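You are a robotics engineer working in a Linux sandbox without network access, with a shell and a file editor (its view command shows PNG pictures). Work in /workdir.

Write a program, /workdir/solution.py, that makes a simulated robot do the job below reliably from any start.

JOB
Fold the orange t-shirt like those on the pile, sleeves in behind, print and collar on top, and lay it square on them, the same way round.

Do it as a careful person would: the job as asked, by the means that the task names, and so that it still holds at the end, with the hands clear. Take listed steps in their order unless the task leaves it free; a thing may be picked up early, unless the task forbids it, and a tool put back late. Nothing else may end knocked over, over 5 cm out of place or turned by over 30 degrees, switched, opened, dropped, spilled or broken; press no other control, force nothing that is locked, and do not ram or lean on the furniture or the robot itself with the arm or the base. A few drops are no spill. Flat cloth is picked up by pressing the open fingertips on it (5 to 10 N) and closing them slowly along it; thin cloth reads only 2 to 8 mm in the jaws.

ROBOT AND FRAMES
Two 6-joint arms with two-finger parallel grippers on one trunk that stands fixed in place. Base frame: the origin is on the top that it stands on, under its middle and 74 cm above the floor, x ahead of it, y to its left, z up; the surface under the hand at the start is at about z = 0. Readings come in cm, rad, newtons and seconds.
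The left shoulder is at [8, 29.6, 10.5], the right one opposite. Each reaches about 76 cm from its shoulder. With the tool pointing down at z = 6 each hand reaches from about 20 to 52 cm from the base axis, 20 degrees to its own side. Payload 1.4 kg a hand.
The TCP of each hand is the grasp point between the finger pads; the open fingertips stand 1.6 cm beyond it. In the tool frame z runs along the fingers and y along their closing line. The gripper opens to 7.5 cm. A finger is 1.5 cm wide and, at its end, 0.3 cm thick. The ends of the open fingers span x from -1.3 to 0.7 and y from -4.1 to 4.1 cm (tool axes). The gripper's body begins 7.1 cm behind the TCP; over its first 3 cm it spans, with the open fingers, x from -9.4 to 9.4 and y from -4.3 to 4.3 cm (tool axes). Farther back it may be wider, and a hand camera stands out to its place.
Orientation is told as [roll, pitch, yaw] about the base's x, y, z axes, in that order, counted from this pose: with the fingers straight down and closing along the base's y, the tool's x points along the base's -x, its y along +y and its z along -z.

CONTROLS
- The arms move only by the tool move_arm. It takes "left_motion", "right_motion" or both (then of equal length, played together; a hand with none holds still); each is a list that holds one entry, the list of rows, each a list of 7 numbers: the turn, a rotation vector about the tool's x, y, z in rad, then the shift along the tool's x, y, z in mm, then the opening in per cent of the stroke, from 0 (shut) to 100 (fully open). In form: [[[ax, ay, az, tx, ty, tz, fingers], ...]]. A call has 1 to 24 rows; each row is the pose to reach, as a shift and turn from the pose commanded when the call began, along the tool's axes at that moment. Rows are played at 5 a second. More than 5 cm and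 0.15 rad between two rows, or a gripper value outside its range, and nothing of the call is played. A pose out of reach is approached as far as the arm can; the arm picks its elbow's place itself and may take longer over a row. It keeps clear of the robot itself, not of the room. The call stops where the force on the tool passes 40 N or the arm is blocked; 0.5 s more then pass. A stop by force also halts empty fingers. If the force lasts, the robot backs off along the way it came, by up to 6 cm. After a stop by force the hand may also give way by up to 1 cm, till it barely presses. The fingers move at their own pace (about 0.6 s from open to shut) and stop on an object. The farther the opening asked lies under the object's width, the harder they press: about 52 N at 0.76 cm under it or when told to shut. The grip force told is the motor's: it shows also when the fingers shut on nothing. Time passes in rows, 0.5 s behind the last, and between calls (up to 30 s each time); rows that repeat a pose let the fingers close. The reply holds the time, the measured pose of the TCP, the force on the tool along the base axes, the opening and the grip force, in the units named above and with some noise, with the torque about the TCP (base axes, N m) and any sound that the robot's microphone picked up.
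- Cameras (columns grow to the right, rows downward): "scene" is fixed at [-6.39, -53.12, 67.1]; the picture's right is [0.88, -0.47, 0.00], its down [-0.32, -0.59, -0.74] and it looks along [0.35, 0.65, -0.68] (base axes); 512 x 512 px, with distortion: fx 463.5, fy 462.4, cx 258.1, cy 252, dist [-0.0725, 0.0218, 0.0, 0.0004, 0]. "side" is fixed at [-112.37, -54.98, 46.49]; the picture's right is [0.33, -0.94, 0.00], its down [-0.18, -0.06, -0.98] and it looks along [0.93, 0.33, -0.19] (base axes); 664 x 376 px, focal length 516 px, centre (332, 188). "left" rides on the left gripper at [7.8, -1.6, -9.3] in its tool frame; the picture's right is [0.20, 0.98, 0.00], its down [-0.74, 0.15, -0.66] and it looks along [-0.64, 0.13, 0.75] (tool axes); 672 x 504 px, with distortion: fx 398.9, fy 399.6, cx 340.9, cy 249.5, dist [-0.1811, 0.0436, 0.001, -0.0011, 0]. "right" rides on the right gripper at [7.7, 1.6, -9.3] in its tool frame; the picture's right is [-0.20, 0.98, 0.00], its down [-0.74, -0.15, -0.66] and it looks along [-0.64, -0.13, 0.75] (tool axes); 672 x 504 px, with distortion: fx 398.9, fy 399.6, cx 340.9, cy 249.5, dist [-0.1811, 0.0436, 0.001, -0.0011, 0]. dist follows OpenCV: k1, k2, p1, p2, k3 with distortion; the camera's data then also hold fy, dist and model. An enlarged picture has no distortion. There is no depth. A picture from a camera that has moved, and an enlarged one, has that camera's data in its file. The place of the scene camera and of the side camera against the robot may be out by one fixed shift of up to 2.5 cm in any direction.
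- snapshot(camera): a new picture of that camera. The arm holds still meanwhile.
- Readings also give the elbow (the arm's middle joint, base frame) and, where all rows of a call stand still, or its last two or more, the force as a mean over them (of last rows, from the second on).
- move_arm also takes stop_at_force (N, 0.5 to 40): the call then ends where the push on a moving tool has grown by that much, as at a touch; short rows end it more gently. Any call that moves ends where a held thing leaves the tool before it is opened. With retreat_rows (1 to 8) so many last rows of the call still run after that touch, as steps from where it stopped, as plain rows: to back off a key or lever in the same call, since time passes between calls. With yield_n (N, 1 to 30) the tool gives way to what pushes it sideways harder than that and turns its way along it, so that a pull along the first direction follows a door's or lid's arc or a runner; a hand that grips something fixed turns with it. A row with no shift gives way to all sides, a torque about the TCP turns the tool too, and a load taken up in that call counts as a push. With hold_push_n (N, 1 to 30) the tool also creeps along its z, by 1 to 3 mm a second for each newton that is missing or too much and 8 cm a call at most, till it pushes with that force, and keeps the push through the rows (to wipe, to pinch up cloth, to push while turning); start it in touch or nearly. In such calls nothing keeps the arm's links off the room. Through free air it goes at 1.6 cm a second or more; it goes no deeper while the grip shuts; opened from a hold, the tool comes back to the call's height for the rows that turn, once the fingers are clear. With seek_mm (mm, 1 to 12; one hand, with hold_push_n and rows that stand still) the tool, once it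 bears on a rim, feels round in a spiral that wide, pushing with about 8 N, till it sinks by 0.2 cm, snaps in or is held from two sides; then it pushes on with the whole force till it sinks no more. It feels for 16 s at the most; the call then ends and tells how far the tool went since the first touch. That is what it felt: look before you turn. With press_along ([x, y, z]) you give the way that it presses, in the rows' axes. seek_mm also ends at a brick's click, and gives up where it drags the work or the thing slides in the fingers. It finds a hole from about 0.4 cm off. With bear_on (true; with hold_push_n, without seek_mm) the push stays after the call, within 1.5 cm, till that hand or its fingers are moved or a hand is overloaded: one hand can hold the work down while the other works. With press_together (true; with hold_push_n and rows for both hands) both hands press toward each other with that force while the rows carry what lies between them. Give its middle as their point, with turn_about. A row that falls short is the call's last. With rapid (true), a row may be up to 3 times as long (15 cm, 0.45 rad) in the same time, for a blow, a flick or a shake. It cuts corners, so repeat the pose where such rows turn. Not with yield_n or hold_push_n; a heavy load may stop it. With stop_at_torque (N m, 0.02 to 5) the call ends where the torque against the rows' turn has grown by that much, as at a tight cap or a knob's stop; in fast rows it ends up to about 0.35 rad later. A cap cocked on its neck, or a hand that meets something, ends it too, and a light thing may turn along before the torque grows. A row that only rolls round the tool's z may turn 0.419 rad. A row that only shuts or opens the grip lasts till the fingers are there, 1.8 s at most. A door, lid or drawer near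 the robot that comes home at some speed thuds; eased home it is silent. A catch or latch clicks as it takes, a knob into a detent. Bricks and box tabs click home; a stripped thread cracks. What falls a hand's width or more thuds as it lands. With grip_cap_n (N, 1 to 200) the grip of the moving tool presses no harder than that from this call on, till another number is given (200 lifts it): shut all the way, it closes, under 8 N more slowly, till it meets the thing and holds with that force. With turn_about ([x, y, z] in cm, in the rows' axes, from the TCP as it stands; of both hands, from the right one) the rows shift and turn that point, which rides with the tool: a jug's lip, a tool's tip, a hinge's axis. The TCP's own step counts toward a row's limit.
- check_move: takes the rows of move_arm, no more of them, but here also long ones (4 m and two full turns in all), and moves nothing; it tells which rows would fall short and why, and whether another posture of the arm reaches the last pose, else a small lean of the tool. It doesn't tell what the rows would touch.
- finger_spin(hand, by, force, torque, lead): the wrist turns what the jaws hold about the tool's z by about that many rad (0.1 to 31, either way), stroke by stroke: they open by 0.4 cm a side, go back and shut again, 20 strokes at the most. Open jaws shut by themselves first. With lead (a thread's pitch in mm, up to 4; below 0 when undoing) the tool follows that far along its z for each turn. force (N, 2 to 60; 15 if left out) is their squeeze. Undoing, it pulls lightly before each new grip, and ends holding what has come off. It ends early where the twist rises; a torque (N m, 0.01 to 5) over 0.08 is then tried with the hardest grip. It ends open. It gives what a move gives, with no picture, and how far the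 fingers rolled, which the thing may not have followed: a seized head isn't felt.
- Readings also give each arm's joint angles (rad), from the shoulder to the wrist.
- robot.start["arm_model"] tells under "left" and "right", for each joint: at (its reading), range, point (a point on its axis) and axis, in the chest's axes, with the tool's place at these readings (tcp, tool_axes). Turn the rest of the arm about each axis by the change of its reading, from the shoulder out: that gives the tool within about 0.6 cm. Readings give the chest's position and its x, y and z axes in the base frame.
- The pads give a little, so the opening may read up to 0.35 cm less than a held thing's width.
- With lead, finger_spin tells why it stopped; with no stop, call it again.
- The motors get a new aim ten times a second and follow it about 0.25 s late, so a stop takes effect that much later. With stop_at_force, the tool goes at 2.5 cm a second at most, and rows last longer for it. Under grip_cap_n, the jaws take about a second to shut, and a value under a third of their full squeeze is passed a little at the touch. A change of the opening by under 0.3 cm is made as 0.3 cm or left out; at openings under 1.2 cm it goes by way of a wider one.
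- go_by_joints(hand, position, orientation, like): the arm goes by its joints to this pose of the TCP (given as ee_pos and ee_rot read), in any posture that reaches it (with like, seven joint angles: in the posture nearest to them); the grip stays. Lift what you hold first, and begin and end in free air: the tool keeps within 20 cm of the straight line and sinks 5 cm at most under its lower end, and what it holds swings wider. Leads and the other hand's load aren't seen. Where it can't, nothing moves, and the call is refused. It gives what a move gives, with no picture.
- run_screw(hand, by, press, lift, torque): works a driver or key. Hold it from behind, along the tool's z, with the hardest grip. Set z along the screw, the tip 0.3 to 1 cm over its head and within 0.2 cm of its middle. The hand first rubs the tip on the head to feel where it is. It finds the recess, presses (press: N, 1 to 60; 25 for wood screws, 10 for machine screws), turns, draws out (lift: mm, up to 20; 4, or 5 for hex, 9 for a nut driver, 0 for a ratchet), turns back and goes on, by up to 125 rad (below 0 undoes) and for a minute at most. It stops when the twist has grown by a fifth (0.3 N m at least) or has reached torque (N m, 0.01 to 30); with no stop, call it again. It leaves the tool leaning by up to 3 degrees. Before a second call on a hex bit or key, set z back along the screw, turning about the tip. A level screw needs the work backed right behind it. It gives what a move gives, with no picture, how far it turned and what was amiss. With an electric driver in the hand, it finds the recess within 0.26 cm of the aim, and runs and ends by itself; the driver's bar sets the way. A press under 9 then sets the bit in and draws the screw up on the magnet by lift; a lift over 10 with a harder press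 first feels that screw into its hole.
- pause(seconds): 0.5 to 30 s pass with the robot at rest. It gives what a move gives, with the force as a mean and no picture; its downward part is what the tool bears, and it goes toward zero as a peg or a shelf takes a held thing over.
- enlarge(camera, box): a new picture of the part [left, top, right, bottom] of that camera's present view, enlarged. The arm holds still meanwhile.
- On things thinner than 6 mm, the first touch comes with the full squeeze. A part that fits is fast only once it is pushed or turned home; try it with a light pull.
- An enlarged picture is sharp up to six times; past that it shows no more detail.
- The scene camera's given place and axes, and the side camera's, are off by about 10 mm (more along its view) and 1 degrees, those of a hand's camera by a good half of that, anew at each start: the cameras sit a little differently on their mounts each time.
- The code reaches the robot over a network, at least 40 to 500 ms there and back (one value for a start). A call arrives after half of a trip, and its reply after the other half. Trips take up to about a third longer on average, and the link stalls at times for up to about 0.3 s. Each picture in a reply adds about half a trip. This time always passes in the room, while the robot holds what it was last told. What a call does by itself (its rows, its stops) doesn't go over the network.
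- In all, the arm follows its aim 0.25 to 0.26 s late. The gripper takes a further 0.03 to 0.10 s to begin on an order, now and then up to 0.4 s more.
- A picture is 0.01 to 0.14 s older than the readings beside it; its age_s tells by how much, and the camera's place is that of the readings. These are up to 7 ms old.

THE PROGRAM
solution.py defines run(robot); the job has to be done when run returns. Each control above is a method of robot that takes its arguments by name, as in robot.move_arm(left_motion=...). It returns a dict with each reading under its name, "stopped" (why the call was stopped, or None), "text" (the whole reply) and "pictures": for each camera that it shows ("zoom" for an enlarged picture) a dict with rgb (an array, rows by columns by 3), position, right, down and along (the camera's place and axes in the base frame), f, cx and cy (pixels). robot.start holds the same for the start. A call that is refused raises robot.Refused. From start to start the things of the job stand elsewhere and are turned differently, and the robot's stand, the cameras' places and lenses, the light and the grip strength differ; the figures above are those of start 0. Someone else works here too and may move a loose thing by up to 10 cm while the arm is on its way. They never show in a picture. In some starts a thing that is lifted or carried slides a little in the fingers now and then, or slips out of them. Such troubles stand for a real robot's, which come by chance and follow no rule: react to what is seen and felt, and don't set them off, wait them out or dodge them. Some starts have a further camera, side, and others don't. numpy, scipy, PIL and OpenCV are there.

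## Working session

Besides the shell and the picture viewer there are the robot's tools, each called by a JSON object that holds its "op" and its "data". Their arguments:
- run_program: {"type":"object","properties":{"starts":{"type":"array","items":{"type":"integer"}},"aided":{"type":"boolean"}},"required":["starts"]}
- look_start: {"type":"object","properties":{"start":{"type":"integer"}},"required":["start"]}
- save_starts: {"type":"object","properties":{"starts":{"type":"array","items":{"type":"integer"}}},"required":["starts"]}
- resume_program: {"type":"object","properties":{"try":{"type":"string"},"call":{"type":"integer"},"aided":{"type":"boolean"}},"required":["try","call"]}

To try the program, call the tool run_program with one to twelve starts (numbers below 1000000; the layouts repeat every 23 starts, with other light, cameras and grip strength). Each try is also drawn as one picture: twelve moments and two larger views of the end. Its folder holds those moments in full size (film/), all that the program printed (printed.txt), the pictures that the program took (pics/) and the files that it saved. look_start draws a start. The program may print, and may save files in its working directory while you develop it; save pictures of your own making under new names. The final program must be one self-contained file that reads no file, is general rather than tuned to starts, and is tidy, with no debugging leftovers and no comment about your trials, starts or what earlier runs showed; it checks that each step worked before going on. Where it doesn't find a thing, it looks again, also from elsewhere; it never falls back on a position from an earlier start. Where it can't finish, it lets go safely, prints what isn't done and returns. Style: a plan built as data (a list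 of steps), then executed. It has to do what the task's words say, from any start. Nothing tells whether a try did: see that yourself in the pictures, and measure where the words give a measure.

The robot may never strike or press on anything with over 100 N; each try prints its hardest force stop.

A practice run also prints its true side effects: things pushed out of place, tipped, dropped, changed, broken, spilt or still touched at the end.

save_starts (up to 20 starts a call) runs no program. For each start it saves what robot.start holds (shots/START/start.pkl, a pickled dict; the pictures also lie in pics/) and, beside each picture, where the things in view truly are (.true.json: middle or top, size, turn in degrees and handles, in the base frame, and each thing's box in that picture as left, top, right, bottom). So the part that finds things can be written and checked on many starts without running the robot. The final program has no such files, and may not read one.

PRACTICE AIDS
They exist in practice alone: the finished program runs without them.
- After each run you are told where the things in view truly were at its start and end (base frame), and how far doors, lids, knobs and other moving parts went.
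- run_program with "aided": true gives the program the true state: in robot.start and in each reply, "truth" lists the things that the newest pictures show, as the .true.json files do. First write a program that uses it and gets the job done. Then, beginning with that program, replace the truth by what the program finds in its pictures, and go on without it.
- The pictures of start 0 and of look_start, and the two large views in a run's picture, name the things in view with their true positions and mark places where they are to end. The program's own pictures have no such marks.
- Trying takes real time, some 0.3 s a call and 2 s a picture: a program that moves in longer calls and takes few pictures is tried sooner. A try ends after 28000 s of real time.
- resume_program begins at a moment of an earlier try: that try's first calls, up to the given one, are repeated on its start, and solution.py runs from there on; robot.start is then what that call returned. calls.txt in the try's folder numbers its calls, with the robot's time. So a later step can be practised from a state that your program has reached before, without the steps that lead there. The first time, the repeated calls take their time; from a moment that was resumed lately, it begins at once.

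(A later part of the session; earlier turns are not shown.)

```bash
cd /workdir && cat src/p9_places.py src/pa_steps.py src/pb_plan.py
```

```text
# ---------------------------------------------------------------- choosing where to work
# The costs take one placement or many at once.

TOWS = [(distance, bend * distance) for distance in (0, 6, 11, 16, 21, 26) for bend in (0, -0.016, 0.016)][2:]


def placements(cost, random, near=None, count=4):
    """Placements that cost little and differ from each other, as (cost, placement), the best first."""
    def placed(poses):
        return Placement(poses[..., :2], poses[..., 2], poses[..., 3])

    if near:
        poses = random.normal([*near.origin, near.collar, near.sense], [12, 12, 0.35, 0], (1500, 4))
    else:
        poses = np.c_[random.uniform([-5, -45, -np.pi], [65, 45, np.pi], (8000, 3)), random.choice([-1, 1], 8000)]
    for spread in (3.0, 2.0, 1.0):
        poses = np.repeat(poses[np.argsort(cost(placed(poses)))[:len(poses) // 20]], 8 if len(poses) > 2000 else 16, 0)
        poses = poses + spread * random.normal(size=poses.shape) * [1, 1, 0.04, 0]
    costs = cost(placed(poses))
    for _ in range(count):
        best = poses[costs.argmin()]
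        yield costs.min(), placed(best)
        costs = costs + 999 * (np.linalg.norm((poses - best) * [1, 1, 25, 9], axis=1) < (6.0 if near else 4.0))


def pair_awkwardness(room, first, second, heights=0.0):
    """The awkwardness of two tracks, with each given to the hand that suits it."""
    return np.minimum(room.awkwardness(first, second, heights), room.awkwardness(second, first, heights))


def lay_out_cost(room, goal, hands, span, drop):
    """For laying out cloth that hangs `drop` cm down from one or two hands."""
    heights = np.array([drop + 1, drop / 2, 3])
    tracks = {hand: goal.on_table([[-drop, up], [-drop / 2, up], [0, up]]) for hand, up in zip(hands, (-span / 2, span / 2))}
    covered = goal.on_table(np.concatenate([box(np.clip(span, 16, 34), -drop, 0), box(span + 6, -4, 1)])[:, ::-1])
    if len(hands) == 2:
        return room.overlap(covered) + room.awkwardness(**tracks, heights=heights)
    return room.overlap(covered) + room.strain(hands[0], tracks[hands[0]], heights).sum(-1)


def packet_cost(room, packet, width):
    """For taking a packet near its open corners."""
    grips = np.array([[width / 2, LENGTH / 2 - 4.5], [width / 2 - 3, 8.0]])
    return (room.awkwardness(packet.on_table(grips), packet.on_table(mirrored(grips)), [0, 22])
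            + 30.0 * soft_excess(np.abs(wrap(packet.collar - room.pile.collar)) - 1.2, 0.15) ** 2)


def tow_costs(room, strip, width):
    """For each of the tows, the cost of the half fold and of the grip after it."""
    shoulder, costs = np.array([[width / 2 - 1, LENGTH - 4], [width / 2 - 1, 1]]), []
    for distance, turn in TOWS:
        moved = towed(strip, distance, turn)
        tracks = (np.concatenate([strip.on_table(points[:1]), moved.on_table(points)], -2)
                  for points in (shoulder, mirrored(shoulder)))
        costs.append(pair_awkwardness(room, *tracks, [0, 6, 1]) + room.overlap(moved.on_table(box(width, 0, 30)[::2]))
                     + np.sqrt(1 + packet_cost(room, folded(moved), width)) + 0.08 * distance + 3.0 * abs(turn))
    return np.array(costs)


def half_open(width):
    """Points on and in the shirt with its first side folded in."""
    return np.concatenate([np.minimum(PATTERN[::4], [width / 2, 99]), box(14, 6, 40) - [3, 0]])


def free_tracks(shape, width):
    """The tracks of the hem corner and of the sleeve's end when the second side is folded in."""
    return [shape.on_table(mirrored([corner, [width / 2, up]])) for corner, up in ((HEM_CORNER, 2), (SLEEVE_END, 42))]


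def spread_cost(room, shape, width, hands):
    """For laying the shirt out by hem and shoulder, held in these hands, and taking its other side."""
    tracks = (shape.on_table([[out, up] for out in (-27, -12, 0, width / 2)]) for up in (2, 42))
    return (room.awkwardness(**dict(zip(hands, tracks)), heights=[41, 23, 11, 2])
            + 1.5 * room.awkwardness(**dict(zip(hands, free_tracks(shape, width)))) + room.overlap(shape.on_table(half_open(width))))


def work_places(room, width, hands, random):
    """The best places for the whole of the folding, as (cost, placement)."""
    def cost(shapes):
        costs = spread_cost(room, shapes, width, hands)
        best = np.argsort(costs)[:600]
        later = tow_costs(room, Placement(shapes.origin[best], shapes.collar[best], shapes.sense[best]), width).min(0)
        costs += 30.0
        costs[best] += 1.5 * np.sqrt(later) - 30.0
        return costs

    return list(placements(cost, random))


def drags(room, shape, handles, cost, random, care=4.0):
    """Places that cost less, to which flat cloth can be drawn without pushing any of it, as (handles, goal)."""
    def total(goal, pair):
        start, end = np.broadcast_arrays(shape.on_table(handles[:, :2]), goal.on_table(handles[:, :2]))
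        way = np.linalg.norm(end - start, axis=-1)
        pulled = np.maximum(*(((end - start) * unit((start + end)[..., [index], :] - start - end + 1e-9)).sum(-1)
                              for index in pair))
        pushed = np.delete(np.maximum(0.85 * way - pulled, 0), pair, -1)
        tracks = (np.stack([start[..., index, :], end[..., index, :]], -2) for index in pair)
        return cost(goal) + pair_awkwardness(room, *tracks, [0, 2]) + care * (pushed ** 2).sum(-1) + 0.1 * way.max(-1)

    pairs = sorted(itertools.combinations(range(len(handles)), 2),
                   key=lambda pair: pair_awkwardness(room, *shape.on_table(handles[list(pair), :2])[:, None]))
    found = [(value, handles[list(pair)], goal) for pair in pairs[:14]
             for value, goal in placements(lambda goal: total(goal, pair), random, shape)]
    return [entry[1:] for entry in sorted(found, key=lambda entry: entry[0])[:12]]


def square_on(pile, size):
    return Placement(pile.centre - size[1] / 2 * pile.axes[1], pile.collar, -1)


def landing(pile, size):
    """The packet's axes on the pile, or as near to it as both arms reach."""
    goal = square_on(pile, size)
    for hand, (up, reach) in itertools.product(HANDS, ((2.0, 76.5), (size[1] - 5, 78.5))):
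        way = goal.on_table([SIDE[hand] * (size[0] / 2 - 3), up]) - ARM_BASE[hand]
        goal.origin -= max(np.linalg.norm(way) - reach, 0) * unit(way)
    return goal


# ---------------------------------------------------------------- the steps
# A step proposes moves, the best first. Each is given as its sets of grips, the points that the
# shirt should cover after it, and what is known of the job once it has been made.

class Job:
    """The robot, and what is known of the room and the shirt."""

    def __init__(self, robot):
        self.room = Room()
        self.arms = Arms(robot, self.room)
        self.eyes = Eyes(robot, self.arms)
        self.random = np.random.default_rng(0)
        self.free_place, self.last_held = np.array([25.0, 0.0]), np.array([[25.0, 0.0]])
        self.shirt = self.form = self.shape = self.width = self.places = self.hands = self.packet = None
        self.untangled, self.laid, self.side_on_top, self.height, self.balked = 0, 0, False, 0.4, []

    def explore(self):
        middle = survey(self.arms, self.eyes)
        self.width = self.room.pile.size[0] - 0.5
        places = sorted(((*place, hands) for hands in (HANDS, HANDS[::-1])
                         for place in work_places(self.room, self.width, hands, self.random)), key=lambda place: place[0])
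        self.places, self.hands = [place for place in places if place[0] < places[0][0] + 16.0], places[0][2]
        self.look(ring(middle, 16.0))

    def views_of_pile(self):
        pile = self.room.pile
        return self.eyes.look_around(nearest_hand(pile.centre), ring(pile.centre, 19.0), 3, 46.0, 0.7)

    def look(self, expected):
        """See how the shirt lies: where it is expected, else anywhere on the table, else on the pile."""
        for points in () if self.packet else (expected, ring(self.free_place, 36.0)):
            with contextlib.suppress(Failure):
                self.shirt = self.eyes.outline(points, self.height)
                return
        pile = self.room.pile
        self.shirt = Outline(self.views_of_pile(), Grid(pile.centre, 32, 0.25), None, pile.top + 0.5)

    def attempt(self, proposals):
        """Make the first move that is possible and look at the outcome; tell whether there was one."""
        for options, covered, known in proposals:
            move = possible(self.room, options)
            if move and not any(sum(np.linalg.norm(grip.point - point) < 3.0 for point in self.balked) > 1
                                for grip in move.grips.values()):
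                break
        else:
            return False
        try:
            perform(self.arms, move)
            self.last_held = np.array([grip.path[-1][:2] for grip in move.grips.values()])
            vars(self).update(known, balked=[])
        except Failure as failure:
            print(f"A move had to be broken off: {failure}.")
            self.balked = self.balked[-6:] + [grip.point for grip in move.grips.values()]
            with contextlib.suppress(Failure):
                let_go(self.arms, self.free_place)
            covered = self.shirt.rim[::25]
        self.look(covered)
        return True


def string_out(job):
    """Draw the shirt out by one of its ends."""
    shirt, room = job.shirt, job.room
    ends = sorted((point for _, point in shirt.corners()[:7]),
                  key=lambda point: job.random.normal() - np.linalg.norm(point - shirt.centre)
                  - 0.3 * np.linalg.norm(point - job.last_held, axis=1).min())
    height = room.pile.top if shirt.height > room.pile.top else 0.0
    for end in shirt.centre + 2.0 * job.random.normal(size=(3, 2)) if height else ends:
        for hand in sorted(HANDS, key=lambda hand: room.strain(hand, end)):
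            def cost(goal):
                return (lay_out_cost(room, goal, [hand], 0.0, 48.0)
                        + pair_awkwardness(room, goal.on_table([[2, 0], [-3, 0]]), goal.on_table([[-49, 4], [-49, -4]])))

            for _, goal in placements(cost, job.random, count=2):
                yield lay_out({hand: end_grip(shirt, end, height)}, goal, 47.0), goal.on_table(box(18, -52, 4)[:, ::-1])


def stretch(job):
    """Lay the shirt out by two points of its rim that lie far apart, so that what hung down can be taken next.

    That leads to its sleeves' ends and then to a diagonal, whose sleeve should be in the hand that suits the work place."""
    room, shirt = job.room, job.shirt
    corners = [(angle, point, np.linalg.norm(point - job.last_held, axis=1).min() < 8.0) for angle, point in shirt.corners()[:7]]
    choices = []
    for first, second in itertools.permutations(corners, 2):
        ends, span = dict(zip(job.hands, (first[1], second[1]))), np.linalg.norm(first[1] - second[1])
        if span > 22 and room.awkwardness(ends["left"][None], ends["right"][None]) < 40:
            choices.append((span + 4.0 * (min(first[0], 1.3) + min(second[0], 1.3)) + 1.5 * job.random.normal()
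                            + second[2] * (-15.0 if first[2] else 4.0), span, ends))
    for _, span, ends in sorted(choices, key=lambda choice: -choice[0])[:6]:
        span = np.clip(span + 3.0, 42.0, 51.0)

        def cost(goal):
            far = (goal.on_table([[-1, sign * span / 2], [-31, sign * 12]]) for sign in (-1, 1))
            return lay_out_cost(room, goal, job.hands, span, 35.0) + 0.7 * room.awkwardness(**dict(zip(job.hands, far)))

        for _, goal in placements(cost, job.random, count=2):
            yield (lay_out({hand: end_grip(shirt, end) for hand, end in ends.items()}, goal, 36.0, span),
                   goal.on_table(box(52, -38, 4)[:, ::-1]))


def lay_by_side(job, side):
    """Lay the shirt out at a work place by the hem and the shoulder of one side, which folds that side in.

    The side falls onto the shirt's upper face if the shirt is turned over on the way."""
    for grips, on_line in fold_line_grips(job.shirt, side, job.width):
        for _, goal, hands in sorted(job.places, key=lambda place: place[0] + 3.0 * (place[1].sense == side.sense)):
            line = Placement(goal.on_table([job.width / 2, FOLD_LINE_MIDDLE]), goal.collar, goal.sense)
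            yield (lay_out(dict(zip(hands, grips)), line, FOLD_LINE_DROP, FOLD_LINE_SPAN), goal.on_table(half_open(job.width)),
                   {"side_on_top": on_line and goal.sense != side.sense})


def fetch(job, pair):
    """Draw the shirt over the table till the hands can take it at a point of its hem and one of its shoulder."""
    room, shirt = job.room, job.shirt
    shape = Placement(shirt.centre, 0.0, 1)
    rim = [point for _, point in shirt.corners()[:4]]
    while len(rim) < 9:
        rim.append(shirt.rim[np.linalg.norm(shirt.rim[:, None] - rim, axis=-1).min(1).argmax()])
    handles = np.array([[*shape.on_shirt(point), *shape.axes @ shirt.inward(point)] for point in rim])

    def cost(goal):
        ends = [goal.on_table(shape.on_shirt(point) + 2.0 * heading(np.arange(3) * 2.1)) for point in pair]
        return (np.min([room.awkwardness(**dict(zip(hands, ends))) for hands in {place[2] for place in job.places}], 0)
                + room.overlap(goal.on_table(handles[:, :2])))

    for held, goal in drags(room, shape, handles, cost, job.random, 0.3):
        if cost(goal) < 0.5 * cost(shape):
            yield drag(shape, held, goal), goal.on_table(1.1 * handles[:, :2])


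UNTANGLING = [string_out] * 2 + [stretch] * 7


def spread(job):
    """Untangle the shirt till one of its sides lies open, and lay it out by that."""
    loose = {"packet": None, "height": 0.4, "side_on_top": False}
    sides = open_sides(job.shirt) if job.laid < 8 else []
    for _, side in sides:
        for options, covered, known in lay_by_side(job, side):
            yield options, covered, {**loose, **known, "laid": job.laid + 1, "untangled": 2}
    for score, side in sides:
        if score > 0.68:
            for proposal in fetch(job, [grip.point for grip in next(fold_line_grips(job.shirt, side, job.width))[0]]):
                yield *proposal, {**loose, "laid": job.laid + 4}
    first = job.untangled if job.shirt.area > 550 or job.untangled < 3 else 0
    for index in (first % len(UNTANGLING), 2 * (UNTANGLING[first % len(UNTANGLING)] is string_out)):
        for proposal in UNTANGLING[index](job):
            yield *proposal, {**loose, "laid": 0, "untangled": index + 1}


def slide(job, covered, handles, cost, next_moves):
    """Draw the folded cloth by two of some handles to a place where the next move comes easily."""
    room, shape, handles, doubtful = job.room, job.form.shape, np.array(handles, float), []
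    handles[:, :2] = [shape.on_shirt(job.shirt.nearest(point)) for point in shape.on_table(handles[:, :2])]
    for pair, goal in drags(room, shape, handles, lambda goal: cost(goal) + room.overlap(goal.on_table(covered)), job.random):
        proposal = drag(shape, pair, goal), goal.on_table(covered + 0.15 * (covered - covered.mean(0))), {"shape": goal}
        moves = (possible(room, options)
                 for options, *_ in next_moves(Form(goal, job.form.size, goal.on_table(shape.on_shirt(np.array(job.form.handles))))))
        if any(move and move.cost < 2.6 for move in itertools.islice(moves, 2)):
            yield proposal
        else:
            doubtful.append(proposal)
    yield from doubtful


def fold_side(job):
    def folds(form):
        lines = job.width / 2 + 0.5 * (job.width / 2 - form.size)
        yield side_fold(form.shape, lines, form.handles), form.shape.on_table(box(25, -2, 49)), {"laid": 0}

    def cost(goal):
        return pair_awkwardness(job.room, *free_tracks(goal, job.width))

    yield from folds(job.form)
    yield from slide(job, half_open(job.width), [[job.width / 2, 4, -1, 0], [job.width / 2, 39, -1, 0], [0, 0, 0, 1], [-11, 0, 0, 1],
                                                 [-16.5, 12, 1, 0], [-9, 45.5, 0.4, -1], [-19, 40.5, 0.5, -0.9]], cost, folds)


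def fold_in_half(job):
    width, length = job.form.size

    def folds(strip):
        costs = tow_costs(job.room, strip.shape, width)
        for index in np.argsort(costs)[:4]:
            packet = folded(towed(strip.shape, *TOWS[index]), length)
            if costs[index] < 40:
                yield (half_fold(strip.shape, length, strip.handles, TOWS[index]), packet.on_table(box(27, -3, 27)),
                       {"shape": packet, "height": 1.3})

    yield from folds(job.form)
    yield from slide(job, box(width, 0, length), [[sign * width / 2, up, -sign, 0] for up in (4, length - 7) for sign in (-1, 1)],
                     lambda goal: tow_costs(job.room, goal, width).min(0), folds)


def deliver(job):
    packet, size, pile = job.form.shape, job.form.size, job.room.pile
    beside = Pile(packet.on_table([0, size[1] / 2]), packet.collar, size, 2.0)
    pile = job.room.pile = find_pile(job.views_of_pile(), Grid(pile.centre, 28, 0.25), pile.top, beside) or pile
    known = {"packet": (size, packet.on_shirt(job.shirt.emblem()) * [-1, 1] - [0, size[1] / 2])}

    def deliveries(form):
        yield delivery(form.shape, form.handles, landing(pile, size), pile.top), None, known

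    yield from deliveries(job.form)
    yield from slide(job, box(size[0], 0, size[1]),
                     [[sign * size[0] / 2, up, -sign, way] for up, way in ((0, 1), (size[1] - 5, 0)) for sign in (-1, 1)],
                     lambda goal: packet_cost(job.room, goal, size[0]), deliveries)


def square_up(job):
    """Pull the packet by the one point of its rim that brings all its corners nearest to the pile's."""
    packet, size, pile = job.form.shape, job.form.size, job.room.pile
    goal, middle, gyration = square_on(pile, size), np.array([0, size[1] / 2]), 0.4 * size.mean()
    wanted = np.r_[goal.on_table(middle) - packet.on_table(middle), gyration * wrap(goal.collar - packet.collar)]
    pulls = []
    for out, up, *inward in NUDGE_HANDLES:
        handle = size * [out, up]
        lever = (handle - middle) @ packet.axes / gyration
        effect = np.array([[1, 0], [0, 1], [-lever[1], lever[0]]])
        ways = heading(bearing(-np.array(inward) @ packet.axes) + np.array([-0.6, 0.6])).T
        shares, left_over = optimize.nnls(effect @ ways, wanted)
        pulls.append((left_over, np.r_[handle, inward], effect @ ways @ shares))
    for left_over, handle, motion in sorted(pulls, key=lambda pull: pull[0]):
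        if left_over < 0.8 * np.linalg.norm(wanted):
            collar = packet.collar + motion[2] / gyration
            moved = Placement(packet.on_table(middle) + motion[:2] - middle[1] * heading(collar), collar, packet.sense)
            yield drag(packet, handle[None], moved, pile.top), None, {}


NUDGE_HANDLES = [(sign * out, up, -sign * across, along) for sign in (-1, 1) for out, up, across, along in (
    (0.0, 0.0, 0, 1), (0.25, 0.0, 0, 1), (0.48, 0.02, 1, 1), (0.5, 0.3, 1, 0), (0.5, 0.5, 1, 0), (0.5, 0.8, 1, -0.3))]


def is_half_open(job):
    return as_half_open(job.shirt, job.width) if job.side_on_top else None


def is_strip(job):
    return as_strip(job.shirt, job.shape, job.width)


def is_packet(job):
    return None if job.shirt.height > job.room.pile.top else as_packet(job.shirt, job.shape, job.room.pile.size + [0.7, 1.5])


def is_stacked(job):
    return as_stacked(job.shirt, job.room.pile, *job.packet) if job.packet else None


def is_square(job):
    form, pile = is_stacked(job), job.room.pile
    if not form:
        return None
    misses = form.handles - square_on(pile, form.size).on_table(CORNERS * form.size)
    return form if np.abs(misses @ pile.axes.T).max() < 1.8 else None


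# ---------------------------------------------------------------- the plan

Step = collections.namedtuple("Step", "name propose check tries")
PLAN = [
    Step("spread the shirt on its face and fold one side in", spread, is_half_open, 40),
    Step("fold its other side in", fold_side, is_strip, 4),
    Step("fold its collar over onto its hem", fold_in_half, is_packet, 6),
    Step("lay it on the pile", deliver, is_stacked, 6),
    Step("set it square on the pile", square_up, is_square, 4),
]
MOST_MOVES = 60


def execute(job, plan):
    """Work through the plan, yielding how many of its steps are done.

    After each move the shirt is looked at, and the work goes on from the last step whose outcome holds."""
    done = tries = 0
    for _ in range(MOST_MOVES):
        before = done
        if tries < plan[done].tries and job.attempt(plan[done].propose(job)):
            while done < len(plan) and holds(job, plan[done]):
                done += 1
            while 0 < done <= before and not holds(job, plan[done - 1]):
                done -= 1
        elif 0 < done < len(plan) - 1:
            done, job.laid = 0, 99
        else:
            raise Failure("no move is left to try")
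        tries = tries + 1 if done == before else 0
        yield done
        if done == len(plan):
            return
    raise Failure("too many moves did not work")


def holds(job, step):
    form = step.check(job)
    if form:
        job.form, job.shape = form, form.shape
    return bool(form)


def run(robot):
    job, done = Job(robot), 0
    try:
        job.explore()
        for done in execute(job, PLAN):
            pass
        print("The shirt is folded and lies square on the pile.")
    except (Failure, robot.Refused) as failure:
        with contextlib.suppress(Failure, robot.Refused):
            let_go(job.arms, job.free_place)
        print(f"Stopped, as {failure}. Not done: {'; '.join(step.name for step in PLAN[done:])}.")
```

```bash
cd /workdir && cat src/p1_body.py src/p2_motion.py
```

```text
"""Unfold a crumpled t-shirt, fold it like those on the pile and lay it on them."""
import collections
import contextlib
import copy
import itertools

import cv2
import numpy as np
from scipy import linalg, ndimage, optimize
from scipy.spatial.transform import Rotation

# ---------------------------------------------------------------- the robot's body
# Lengths are in cm, angles in rad. Joints: yaw, shoulder, elbow, wrist pitch, wrist yaw, roll.

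HANDS = ("left", "right")
OTHER = {"left": "right", "right": "left"}
SIDE = {"left": 1.0, "right": -1.0}
ARM_BASE = {hand: np.array([6.0, 30.0 * SIDE[hand]]) for hand in HANDS}
SHOULDER_OUT, SHOULDER_UP = 2.0, 10.5
UPPER_ARM, FOREARM, WRIST_LINK, FOREARM_BEND = 26.4, 25.22, 7.39, 0.2398
WRIST_IN_TOOL = np.array([-4.4, 0.0, -16.63])
JOINT_LOW = {"left": np.array([-3.019, -1.536, 0.035, -1.536, -1.45, -2.059]),
             "right": np.array([-2.583, -1.536, 0.035, -1.536, -1.45, -2.059])}
JOINT_HIGH = {"left": np.array([2.583, 2.059, 3.054, 1.536, 1.45, 2.059]),
              "right": np.array([3.019, 2.059, 3.054, 1.536, 1.45, 2.059])}
JOINT_STIFFNESS = np.array([80.0, 80.0, 80.0, 10.0, 10.0, 10.0])
JOINT_FRICTION = np.array([0.006, 0.008, 0.015, 0.014, 0.019, 0.022])
JOINT_DROOP = np.array([0.0, 0.006, -0.002, -0.003, 0.0, 0.0])
STROKE, FINGER_BEYOND = 7.5, 1.6
TOOL_DOWN = np.diag([-1.0, 1.0, -1.0])
UP = np.array([0.0, 0.0, 1.0])

# Balls that cover the hand: centre in the tool's axes, radius, share of the opening added to y.
HAND_BALLS = np.array([
    [-0.3, 0.3, 0.6, 1.0, 0.5], [-0.3, -0.3, 0.6, 1.0, -0.5],
    [-1.5, 1.0, -2.5, 1.8, 0.5], [-1.5, -1.0, -2.5, 1.8, -0.5],
    [-3.2, 1.3, -6.0, 2.6, 0.5], [-3.2, -1.3, -6.0, 2.6, -0.5],
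    [-4.4, 0.0, -9.5, 4.8, 0.0], [-4.4, 0.0, -13.0, 3.5, 0.0], [-4.4, 0.0, -16.6, 3.8, 0.0],
    [-8.0, 1.4, -7.0, 2.1, 0.5], [-8.0, -1.4, -7.0, 2.1, -0.5],
    [8.8, 0.0, -10.6, 3.4, 0.0], [3.0, 0.0, -11.3, 2.0, 0.0]])
WRIST_BALL = 8
# Balls that cover the wrist link, the forearm and the upper arm: centre in the link's axes, radius.
LINK_BALLS = [np.array([[-6.3, 0.0, 7.1, 4.1]]),
              np.array([[0.0, 0.0, 25.2, 5.1], [-1.5, 0.0, 19.6, 4.0], [-3.0, 0.0, 13.0, 4.1],
                        [-4.0, 3.5, 3.9, 5.1], [-4.0, -3.5, 3.9, 5.1]]),
              np.array([[0.5, 0.0, 25.7, 5.8], [0.0, 0.0, 18.5, 4.7], [0.0, 0.0, 9.0, 4.4], [0.0, 0.0, 0.0, 5.6]])]
RADII = np.concatenate([balls[:, 3] for balls in [HAND_BALLS] + LINK_BALLS] + [[6.0]])
TRUNK_BALLS = np.array([[0, 0, 2, 5.6], [0, 0, 7, 4.8]]
                       + [[-0.37 * (z - 8), 0, z, 2.8] for z in range(12, 60, 4)]
                       + [[-19, 0, 62, 4.0], [-15, 0, 70, 8.0]], float)
STAND_BALLS = np.concatenate([TRUNK_BALLS, [[6, y, 1, 4.2] for y in (-39, -21, 21, 39)]])


def unit(v):
    return v / np.linalg.norm(v, axis=-1, keepdims=True)


def heading(angle):
    return np.stack([np.cos(angle), np.sin(angle)], -1)


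def bearing(v):
    return np.arctan2(v[..., 1], v[..., 0])


def wrap(angle):
    return (angle + np.pi) % (2 * np.pi) - np.pi


def cross(first, second):
    return first[..., 0] * second[..., 1] - first[..., 1] * second[..., 0]


def soft_excess(value, width):
    return width * np.logaddexp(0, value / width)


def at_height(xy, z):
    xy = np.asarray(xy, float)[..., :2]
    return np.concatenate([xy, np.broadcast_to(z, xy.shape[:-1])[..., None]], -1)


def spin(axis, angle):
    """Rotation matrices about the x, y or z axis (0, 1, 2) for any array of angles."""
    angle = np.asarray(angle, float)
    i, j = (axis + 1) % 3, (axis + 2) % 3
    matrix = np.zeros(angle.shape + (3, 3))
    matrix[..., axis, axis] = 1.0
    matrix[..., i, i] = matrix[..., j, j] = np.cos(angle)
    matrix[..., j, i] = np.sin(angle)
    matrix[..., i, j] = -np.sin(angle)
    return matrix


def angle_between(first, second):
    return np.arccos(np.clip(((first * second).sum((-1, -2)) - 1) / 2, -1, 1))


def joints_for(hand, position, axes):
    """The joint angles for a tool pose, and how far they stay from their limits."""
    wrist = np.asarray(position, float) + axes @ WRIST_IN_TOOL
    out = wrist[..., :2] - ARM_BASE[hand]
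    yaw = bearing(out)
    local = spin(2, -yaw) @ axes
    pitch = np.arctan2(local[..., 0, 2], local[..., 2, 2]) % (2 * np.pi)
    swing = np.arcsin(np.clip(local[..., 1, 2], -1, 1))
    across = local[..., 0, :] * np.cos(pitch)[..., None] - local[..., 2, :] * np.sin(pitch)[..., None]
    roll = np.arctan2(-across[..., 1], across[..., 0])
    ahead = np.linalg.norm(out, axis=-1) - SHOULDER_OUT - WRIST_LINK * np.sin(pitch)
    above = wrist[..., 2] - SHOULDER_UP - WRIST_LINK * np.cos(pitch)
    stretch = (ahead ** 2 + above ** 2 - UPPER_ARM ** 2 - FOREARM ** 2) / (2 * UPPER_ARM * FOREARM)
    bend = np.arccos(np.clip(stretch, -1, 1))
    shoulder = np.arctan2(ahead, above) - np.arctan2(FOREARM * np.sin(bend),
                                                     UPPER_ARM + FOREARM * np.cos(bend))
    elbow = bend + FOREARM_BEND
    joints = np.stack([yaw, shoulder, elbow, pitch - shoulder - elbow, swing, roll], -1)
    slack = np.minimum(joints - JOINT_LOW[hand], JOINT_HIGH[hand] - joints).min(-1)
    return joints, np.minimum(slack, 0.96 - stretch)


def arm_points(hand, joints):
    """The shoulder, the elbow and both wrist joints."""
    outward = at_height(heading(joints[..., 0]), 0.0)

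    def along(pitch):
        return outward * np.sin(pitch)[..., None] + UP * np.cos(pitch)[..., None]

    pitches = np.cumsum(joints[..., 1:4], -1)
    shoulder = at_height(ARM_BASE[hand], SHOULDER_UP) + SHOULDER_OUT * outward
    elbow = shoulder + UPPER_ARM * along(pitches[..., 0])
    knuckle = elbow + FOREARM * along(pitches[..., 1] - FOREARM_BEND)
    return shoulder, elbow, knuckle, knuckle + WRIST_LINK * along(pitches[..., 2])


def pose_of(hand, joints):
    """The tool's position and axes for joint angles."""
    axes = (spin(2, joints[..., 0]) @ spin(1, joints[..., 1:4].sum(-1))
            @ spin(0, -joints[..., 4]) @ spin(2, joints[..., 5]))
    return arm_points(hand, joints)[3] - axes @ WRIST_IN_TOOL, axes


def tip_of(hand, joints):
    """The place between the fingertips, and the tool's axes."""
    position, axes = pose_of(hand, joints)
    return position + FINGER_BEYOND * axes[..., 2], axes


def balls_of(hand, joints, opening=STROKE):
    """The centres of the balls (see RADII) that cover the hand and the arm."""
    position, axes = pose_of(hand, joints)
    local = HAND_BALLS[:, :3] + np.outer(HAND_BALLS[:, 4] * opening, [0, 1, 0])
    balls = [position[..., None, :] + local @ np.swapaxes(axes, -1, -2)]
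    roots, yaw = arm_points(hand, joints), spin(2, joints[..., 0])
    for link, local in zip((2, 1, 0), LINK_BALLS):
        axes = yaw @ spin(1, joints[..., 1:link + 2].sum(-1))
        balls.append(roots[link][..., None, :] + local[:, :3] @ np.swapaxes(axes, -1, -2))
    return np.concatenate(balls + [0 * position[..., None, :] + at_height(ARM_BASE[hand], 3.0)], -2)


def gaps(balls, radii, others, other_radii):
    """How far each ball is from the nearest of some others."""
    square = ((balls ** 2).sum(-1)[..., :, None] + (others ** 2).sum(-1)[..., None, :]
              - 2 * balls @ np.swapaxes(others, -1, -2))
    return (np.sqrt(np.abs(square)) - other_radii).min(-1) - radii


def gap(balls, radii, others, other_radii):
    return gaps(balls, radii, others, other_radii).min(-1)


def push_offset(hand, joints, force):
    """How far the soft joints have to be commanded past their place to push with a force (N)."""
    steps = pose_of(hand, joints + 1e-4 * np.eye(6))[0] - pose_of(hand, joints)[0]
    return steps @ force / 1e-4 / 100 / JOINT_STIFFNESS


# ---------------------------------------------------------------- moving

class Failure(Exception):
    """A step did not work."""


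class Room:
    """What the arms have to keep clear of: the table, the wall and the pile."""

    def __init__(self):
        self.walls = []
        self.edges = []
        self.pile = None

    def wall_distance(self, points):
        distance = np.full(np.shape(points)[:-1], 99.0)
        for normal, offset in self.walls:
            distance = np.minimum(distance, offset - points[..., :2] @ normal)
        return distance

    def clearance(self, points):
        """How far points on the table are from the wall, the edges and what stands on it."""
        distances = [self.wall_distance(points), np.linalg.norm(points, axis=-1) - 5.5]
        distances += [offset + 2.0 - points @ normal for normal, offset in self.edges]
        distances += [np.linalg.norm(points - base, axis=-1) - 5.0 for base in ARM_BASE.values()]
        if self.pile:
            distances.append(self.pile.distance(points))
        return np.minimum.reduce(distances)

    def overlap(self, points):
        """The cost of cloth that lies on these points, for reaching near or into things."""
        excess = np.maximum(3.0 - self.clearance(points), 0) ** 2
        return 0.5 * excess.max(-1) + excess.mean(-1)

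    def strain(self, hand, points, heights=0.0):
        """The cost of points that lie outside a hand's easy reach; at no height, for a pinch."""
        out = points - ARM_BASE[hand]
        reach = np.linalg.norm(out, axis=-1)
        near, far = (np.interp(heights, [0, 1, 28, 50, 62], limits) for limits in ([18, 14, 20, 24, 26], [50, 70, 72, 66, 56]))
        share = np.clip(-out @ ARM_BASE[hand] / (reach ** 2 + 1), 0, 1)
        excesses = [near - reach, reach - far, 8 - self.wall_distance(points),
                    11 - np.linalg.norm(ARM_BASE[hand] + share[..., None] * out, axis=-1),
                    22 - np.linalg.norm(points - ARM_BASE[OTHER[hand]], axis=-1), 4 - points[..., 0] - 0.5 * np.abs(points[..., 1]),
                    6 - self.pile.distance(points) - 3 * np.array(heights)]
        excesses += [3 - offset + points @ normal - 3 * np.array(heights) for normal, offset in self.edges]
        return sum(soft_excess(excess, 1.5) ** 2 for excess in excesses) / 3

    def awkwardness(self, left, right, heights=0.0):
        """The strain on both hands, and how near the arms come to crossing, summed along two tracks."""
        apart = np.maximum(cross(unit(right - ARM_BASE["right"]), left - right),
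                           cross(unit(left - ARM_BASE["left"]), left - right))
        return (self.strain("left", left, heights) + self.strain("right", right, heights)
                + soft_excess(11 - apart, 1.5) ** 2 / 3).sum(-1)

    def leeway(self, balls, floor=-9.0):
        """By how many cm the parts of an arm could still come nearer to things."""
        hand, fingers = slice(0, len(HAND_BALLS)), 4
        heights = balls[..., 2] - RADII
        if self.pile:
            heights = heights - self.pile.top * np.clip(1.5 - self.pile.distance(balls[..., :2]) / RADII, 0, 1)
        outward = unit(balls[..., -2, :2] - balls[..., -1, :2])
        other_shoulder = balls[..., -1:, :] * [1, -1, 1] + np.outer([5.0, 13.0], UP)
        return np.concatenate([
            (self.wall_distance(balls) - RADII)[..., :-2] - 2.5,
            gaps(balls[..., :-3, :], RADII[:-3], STAND_BALLS[:, :3], STAND_BALLS[:, 3]) - 1.5,
            gaps(balls[..., :-6, :], RADII[:-6], other_shoulder, 7.5) - 2.5,
            gaps(balls[..., hand, :], RADII[hand], balls[..., -5:, :], RADII[-5:]) - 2.0,
            heights[..., fingers:-1] - 1.5, (heights[..., hand].min(-1) - floor)[..., None],
            ((balls[..., WRIST_BALL, :2] - balls[..., -1, :2]) * outward).sum(-1, keepdims=True) - 7.0], -1)

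    def crowding(self, balls, floor=-9.0, margin=0.0):
        """By how many cm an arm comes nearer to things than it should."""
        return np.maximum(margin - self.leeway(balls, floor).min(-1), 0)


def arms_crowding(balls, others, margin=0.0):
    return np.maximum(2.0 + margin - gap(balls, RADII, others, RADII), 0)


def passable(crowding, limit):
    """Whether a way is nowhere more crowded than a limit, or than its ends are."""
    return crowding.max() <= max(limit, crowding[0] + 0.3, crowding[-1] + 0.3)


TRAVEL_HEIGHT, TRAVEL_SPEED = 11.0, 28.0
TRAVEL_WEIGHTS = np.array([1.5, 1.2, 1.0, 0.8, 0.8, 0.7])
DRAWN_IN = np.array([-0.7, 1.9, 1.2, 0.0])
PARKINGS = np.array([[yaw, *bends, 0.0, 0.0] for yaw in np.arange(-2.2, 2.3, 0.2)
                     for bends in ((-0.3, 1.6, 1.3), (-0.7, 1.9, 1.3), (-0.6, 1.3, 1.2))])


class Arms:
    """Plans the arms' ways in joint angles and plays them as rows."""

    def __init__(self, robot, room):
        self.robot, self.room = robot, room
        self.reading = robot.start
        self.random = np.random.default_rng(0)
        self.command, self.joints, self.lead, self.bias = {}, {}, {}, {}
        self.misread = dict.fromkeys(HANDS, np.zeros(6))
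        self.opening = {hand: self.width(hand) if self.reading[hand + "_finger_force"] < 5 else 0.0
                        for hand in HANDS}
        for hand in HANDS:
            self.take_over(hand)

    def width(self, hand):
        return self.reading[hand + "_width"]

    def read_pose(self, hand):
        turn = Rotation.from_euler("xyz", self.reading[hand + "_ee_rot"]).as_matrix()
        return np.array(self.reading[hand + "_ee_pos"]), turn @ TOOL_DOWN

    def measured_joints(self, hand):
        return joints_for(hand, *self.read_pose(hand))[0] + self.misread[hand]

    def measured(self, hand):
        return tip_of(hand, self.measured_joints(hand))

    def pose(self, hand):
        return tip_of(hand, self.joints[hand])

    def balls(self, hand):
        return balls_of(hand, self.joints[hand], self.opening[hand])

    def take_over(self, hand):
        """Go on from the measured pose, as the robot does at the start and after a stop."""
        self.command[hand] = self.read_pose(hand)
        self.joints[hand] = self.measured_joints(hand)
        self.lead[hand], self.bias[hand] = np.zeros(6), np.zeros(6)

    def play(self, ways, speed=20.0, openings=None, rest=0, rows=1, **options):
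        """Go through lists of joint angles together, at one speed (cm/s) or at one for each leg."""
        openings = openings or {}
        legs = max([len(way) for way in ways.values()] + [1])
        ways = {hand: np.array([self.joints[hand]] + list(ways.get(hand, [self.joints[hand]] * legs)))
                for hand in HANDS if hand in ways or hand in openings}
        fine = np.linspace(0, legs, 12 * legs + 1)

        def between(way, places):
            return np.stack([np.interp(places, np.arange(legs + 1), angles) for angles in way.T], -1)

        effort, speed = np.full(len(fine) - 1, 1e-6), np.repeat(np.broadcast_to(speed, legs), 12)
        for hand, way in ways.items():
            positions, axes = pose_of(hand, between(way, fine))
            effort = np.maximum.reduce([effort,
                                        np.linalg.norm(np.diff(positions, axis=0), axis=1) * 5 / speed,
                                        angle_between(axes[1:], axes[:-1]) / np.clip(speed / 110, 0.1, 0.3)])
        clock = np.concatenate([[0], np.cumsum(effort)])
        count = max(int(np.ceil(clock[-1])), rows)
        places = np.interp(np.linspace(0, clock[-1], count + 1)[1:], clock, fine)
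        places = np.concatenate([places, [legs] * rest])
        shares = np.minimum(np.arange(1, count + rest + 1) / count, 1)
        self.send({hand: between(way, places) for hand, way in ways.items()},
                  {hand: self.opening[hand] + shares * (openings.get(hand, self.opening[hand])
                                                        - self.opening[hand]) for hand in ways}, **options)

    def send(self, joint_rows, opening_rows, **options):
        """Play rows of joint angles, each aimed ahead by what the joints' friction holds back."""
        for first in range(0, len(next(iter(joint_rows.values()))), 24):
            motions, rapid = {}, False
            for hand in joint_rows:
                origin, frame = self.command[hand]
                rows = []
                for joints, opening in zip(joint_rows[hand][first:first + 24],
                                           opening_rows[hand][first:first + 24]):
                    self.lead[hand] = np.clip(self.lead[hand] + 1.5 * (joints - self.joints[hand]),
                                              -JOINT_FRICTION, JOINT_FRICTION)
                    aim = np.clip(joints + self.lead[hand] + self.bias[hand] + JOINT_DROOP - self.misread[hand],
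                                  JOINT_LOW[hand] + 0.02, JOINT_HIGH[hand] - 0.02)
                    position, axes = pose_of(hand, aim)
                    rapid |= bool(np.linalg.norm(position - self.command[hand][0]) > 4.8
                                  or angle_between(axes, self.command[hand][1]) > 0.145)
                    self.joints[hand], self.opening[hand] = joints, float(opening)
                    self.command[hand] = position, axes
                    rows.append([*Rotation.from_matrix(frame.T @ axes).as_rotvec().tolist(),
                                 *(10 * frame.T @ (position - origin)).tolist(),
                                 float(np.clip(100 * opening / STROKE, 0, 100))])
                motions[hand + "_motion"] = [rows]
            self.reading = self.robot.move_arm(**motions, **options, **({"rapid": True} if rapid else {}))
            if self.reading["stopped"] or "out of reach" in self.reading["text"]:
                reason = self.reading["stopped"] or "a pose was out of reach"
                for hand in joint_rows:
                    self.settle(hand)
                raise Failure(reason)

    def settle(self, hand):
        """After a call that ended early, command the pose that the hand is in."""
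        self.take_over(hand)
        try:
            self.reading = self.robot.go_by_joints(hand=hand, position=list(self.reading[hand + "_ee_pos"]),
                                                   orientation=list(self.reading[hand + "_ee_rot"]))
        except self.robot.Refused:
            pass

    def trim(self, hands, tolerance=0.3):
        """Take out what the soft joints have stayed short of their aim."""
        hands = [hand for hand in hands
                 if np.linalg.norm(self.measured(hand)[0] - self.pose(hand)[0]) > tolerance]
        for hand in hands:
            error = np.clip(self.joints[hand] - self.measured_joints(hand), -0.08, 0.08)
            self.bias[hand] = self.bias[hand] + error
            self.lead[hand] = np.where(error * np.sign(self.lead[hand]) < -0.006,
                                       -0.4 * self.lead[hand], self.lead[hand])
        if hands:
            self.play({hand: [self.joints[hand]] for hand in hands})

    def curves(self, hand, start, goal, spread):
        """Smooth ways to joint angles that keep clear of the room, as (cost, way, balls), the best first."""
        share = np.linspace(0, 1, 33)[:, None]
        guides = np.tile(start + np.array([[1 / 3], [2 / 3]]) * (goal - start), (150, 1, 1))
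        guides[1::3, :, 1:5] += self.random.uniform(0.3, 1.5, (50, 1, 1)) * (DRAWN_IN - guides[1::3, :, 1:5])
        noise = self.random.normal(size=(150, 1, 6)) + 0.6 * self.random.normal(size=(150, 2, 6))
        guides += noise * np.linspace(0, spread, 150)[:, None, None]
        ways = ((1 - share) ** 3 * start + share ** 3 * goal
                + 3 * share * (1 - share) * ((1 - share) * guides[:, :1] + share * guides[:, 1:]))
        ways = np.clip(ways, np.minimum.reduce([JOINT_LOW[hand] + [0.1, 0.1, 0.5, 0.1, 0.1, 0.1], start, goal]),
                       np.maximum.reduce([JOINT_HIGH[hand] - 0.1, start, goal]))
        balls = balls_of(hand, ways)
        tips = balls[..., :2, :].mean(-2)
        low = np.minimum.reduce([end[2] - 2.0 + 0.7 * np.linalg.norm((tips - end)[..., :2], axis=-1)
                                 for end in tips[0, [0, -1]]])
        crowding = self.room.crowding(balls, np.minimum(TRAVEL_HEIGHT, low) - 2.0, 2.0)
        cost = np.linalg.norm(np.diff(ways, axis=1) * TRAVEL_WEIGHTS, axis=-1).sum(-1) + 0.3 * crowding.sum(-1)
        return [(cost[i], ways[i], balls[i]) for i in np.argsort(cost) if passable(crowding[i], 2.3)]

    def ways_between(self, starts, goals):
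        """Ways to joint angles for one or both arms at once that clear the room and each other, if there are any."""
        for spread in (0.7, 1.2, 1.8):
            choices = [self.curves(hand, starts[hand], goals[hand], spread)[:150 if len(goals) == 1 else 12]
                       if hand in goals else [(0.0, None, balls_of(hand, starts[hand]))] for hand in HANDS]
            pairs = [(left, right, arms_crowding(left[2], right[2], 2.0)) for left, right in itertools.product(*choices)]
            pairs = [pair for pair in pairs if passable(pair[2], 2.0)]
            if pairs:
                pair = min(pairs, key=lambda pair: pair[0][0] + pair[1][0] + 0.3 * pair[2].sum())
                return {hand: way[1][1:] for hand, way in zip(HANDS, pair) if hand in goals}
        return None

    def parking(self, hand, balls, radii):
        """A drawn-back posture that keeps away from balls that stand for the other arm's work."""
        balls, radii = balls.reshape(-1, 3), np.broadcast_to(radii, balls.shape[:-1]).ravel()
        postures = np.concatenate([PARKINGS, [self.joints[hand]]])
        parked = balls_of(hand, postures)
        cost = (3.0 * self.room.crowding(parked, 10.0, 2.0) + 9.0 * (SIDE[hand] * postures[:, 0] < -1.3)
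                + np.linalg.norm(np.maximum(11.0 - gaps(parked, RADII, balls, radii)[:, :-2], 0), axis=1)
                + np.linalg.norm((postures - self.joints[hand]) * TRAVEL_WEIGHTS, axis=1))
        return postures[cost.argmin()]

    def detours(self, goals):
        """Series of stages that lead to the goals: at once, one arm after the other, or by way of parking."""
        yield [goals]
        parked = {hand: {hand: self.parking(hand, balls_of(other, np.linspace(self.joints[other], goals[other], 5)), RADII)}
                  for hand, other in OTHER.items()}
        for count in range(3):
            for first, second in OTHER.items():
                for waiting in itertools.permutations((second, first)[:count]):
                    yield [parked[hand] for hand in waiting] + [{first: goals[first]}, {second: goals[second]}]

    def travel(self, goals, openings):
        """Move both arms to joint angles through free air."""
        for stages in self.detours(goals):
            starts, legs = dict(self.joints), []
            for stage in stages:
                legs.append(all(legs) and self.ways_between(starts, stage))
                starts.update(stage)
            if all(legs):
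                for leg in legs:
                    self.play(leg, TRAVEL_SPEED, {hand: openings[hand] for hand in leg if hand in openings})
                return
        raise Failure("there is no clear way for the arms")
```

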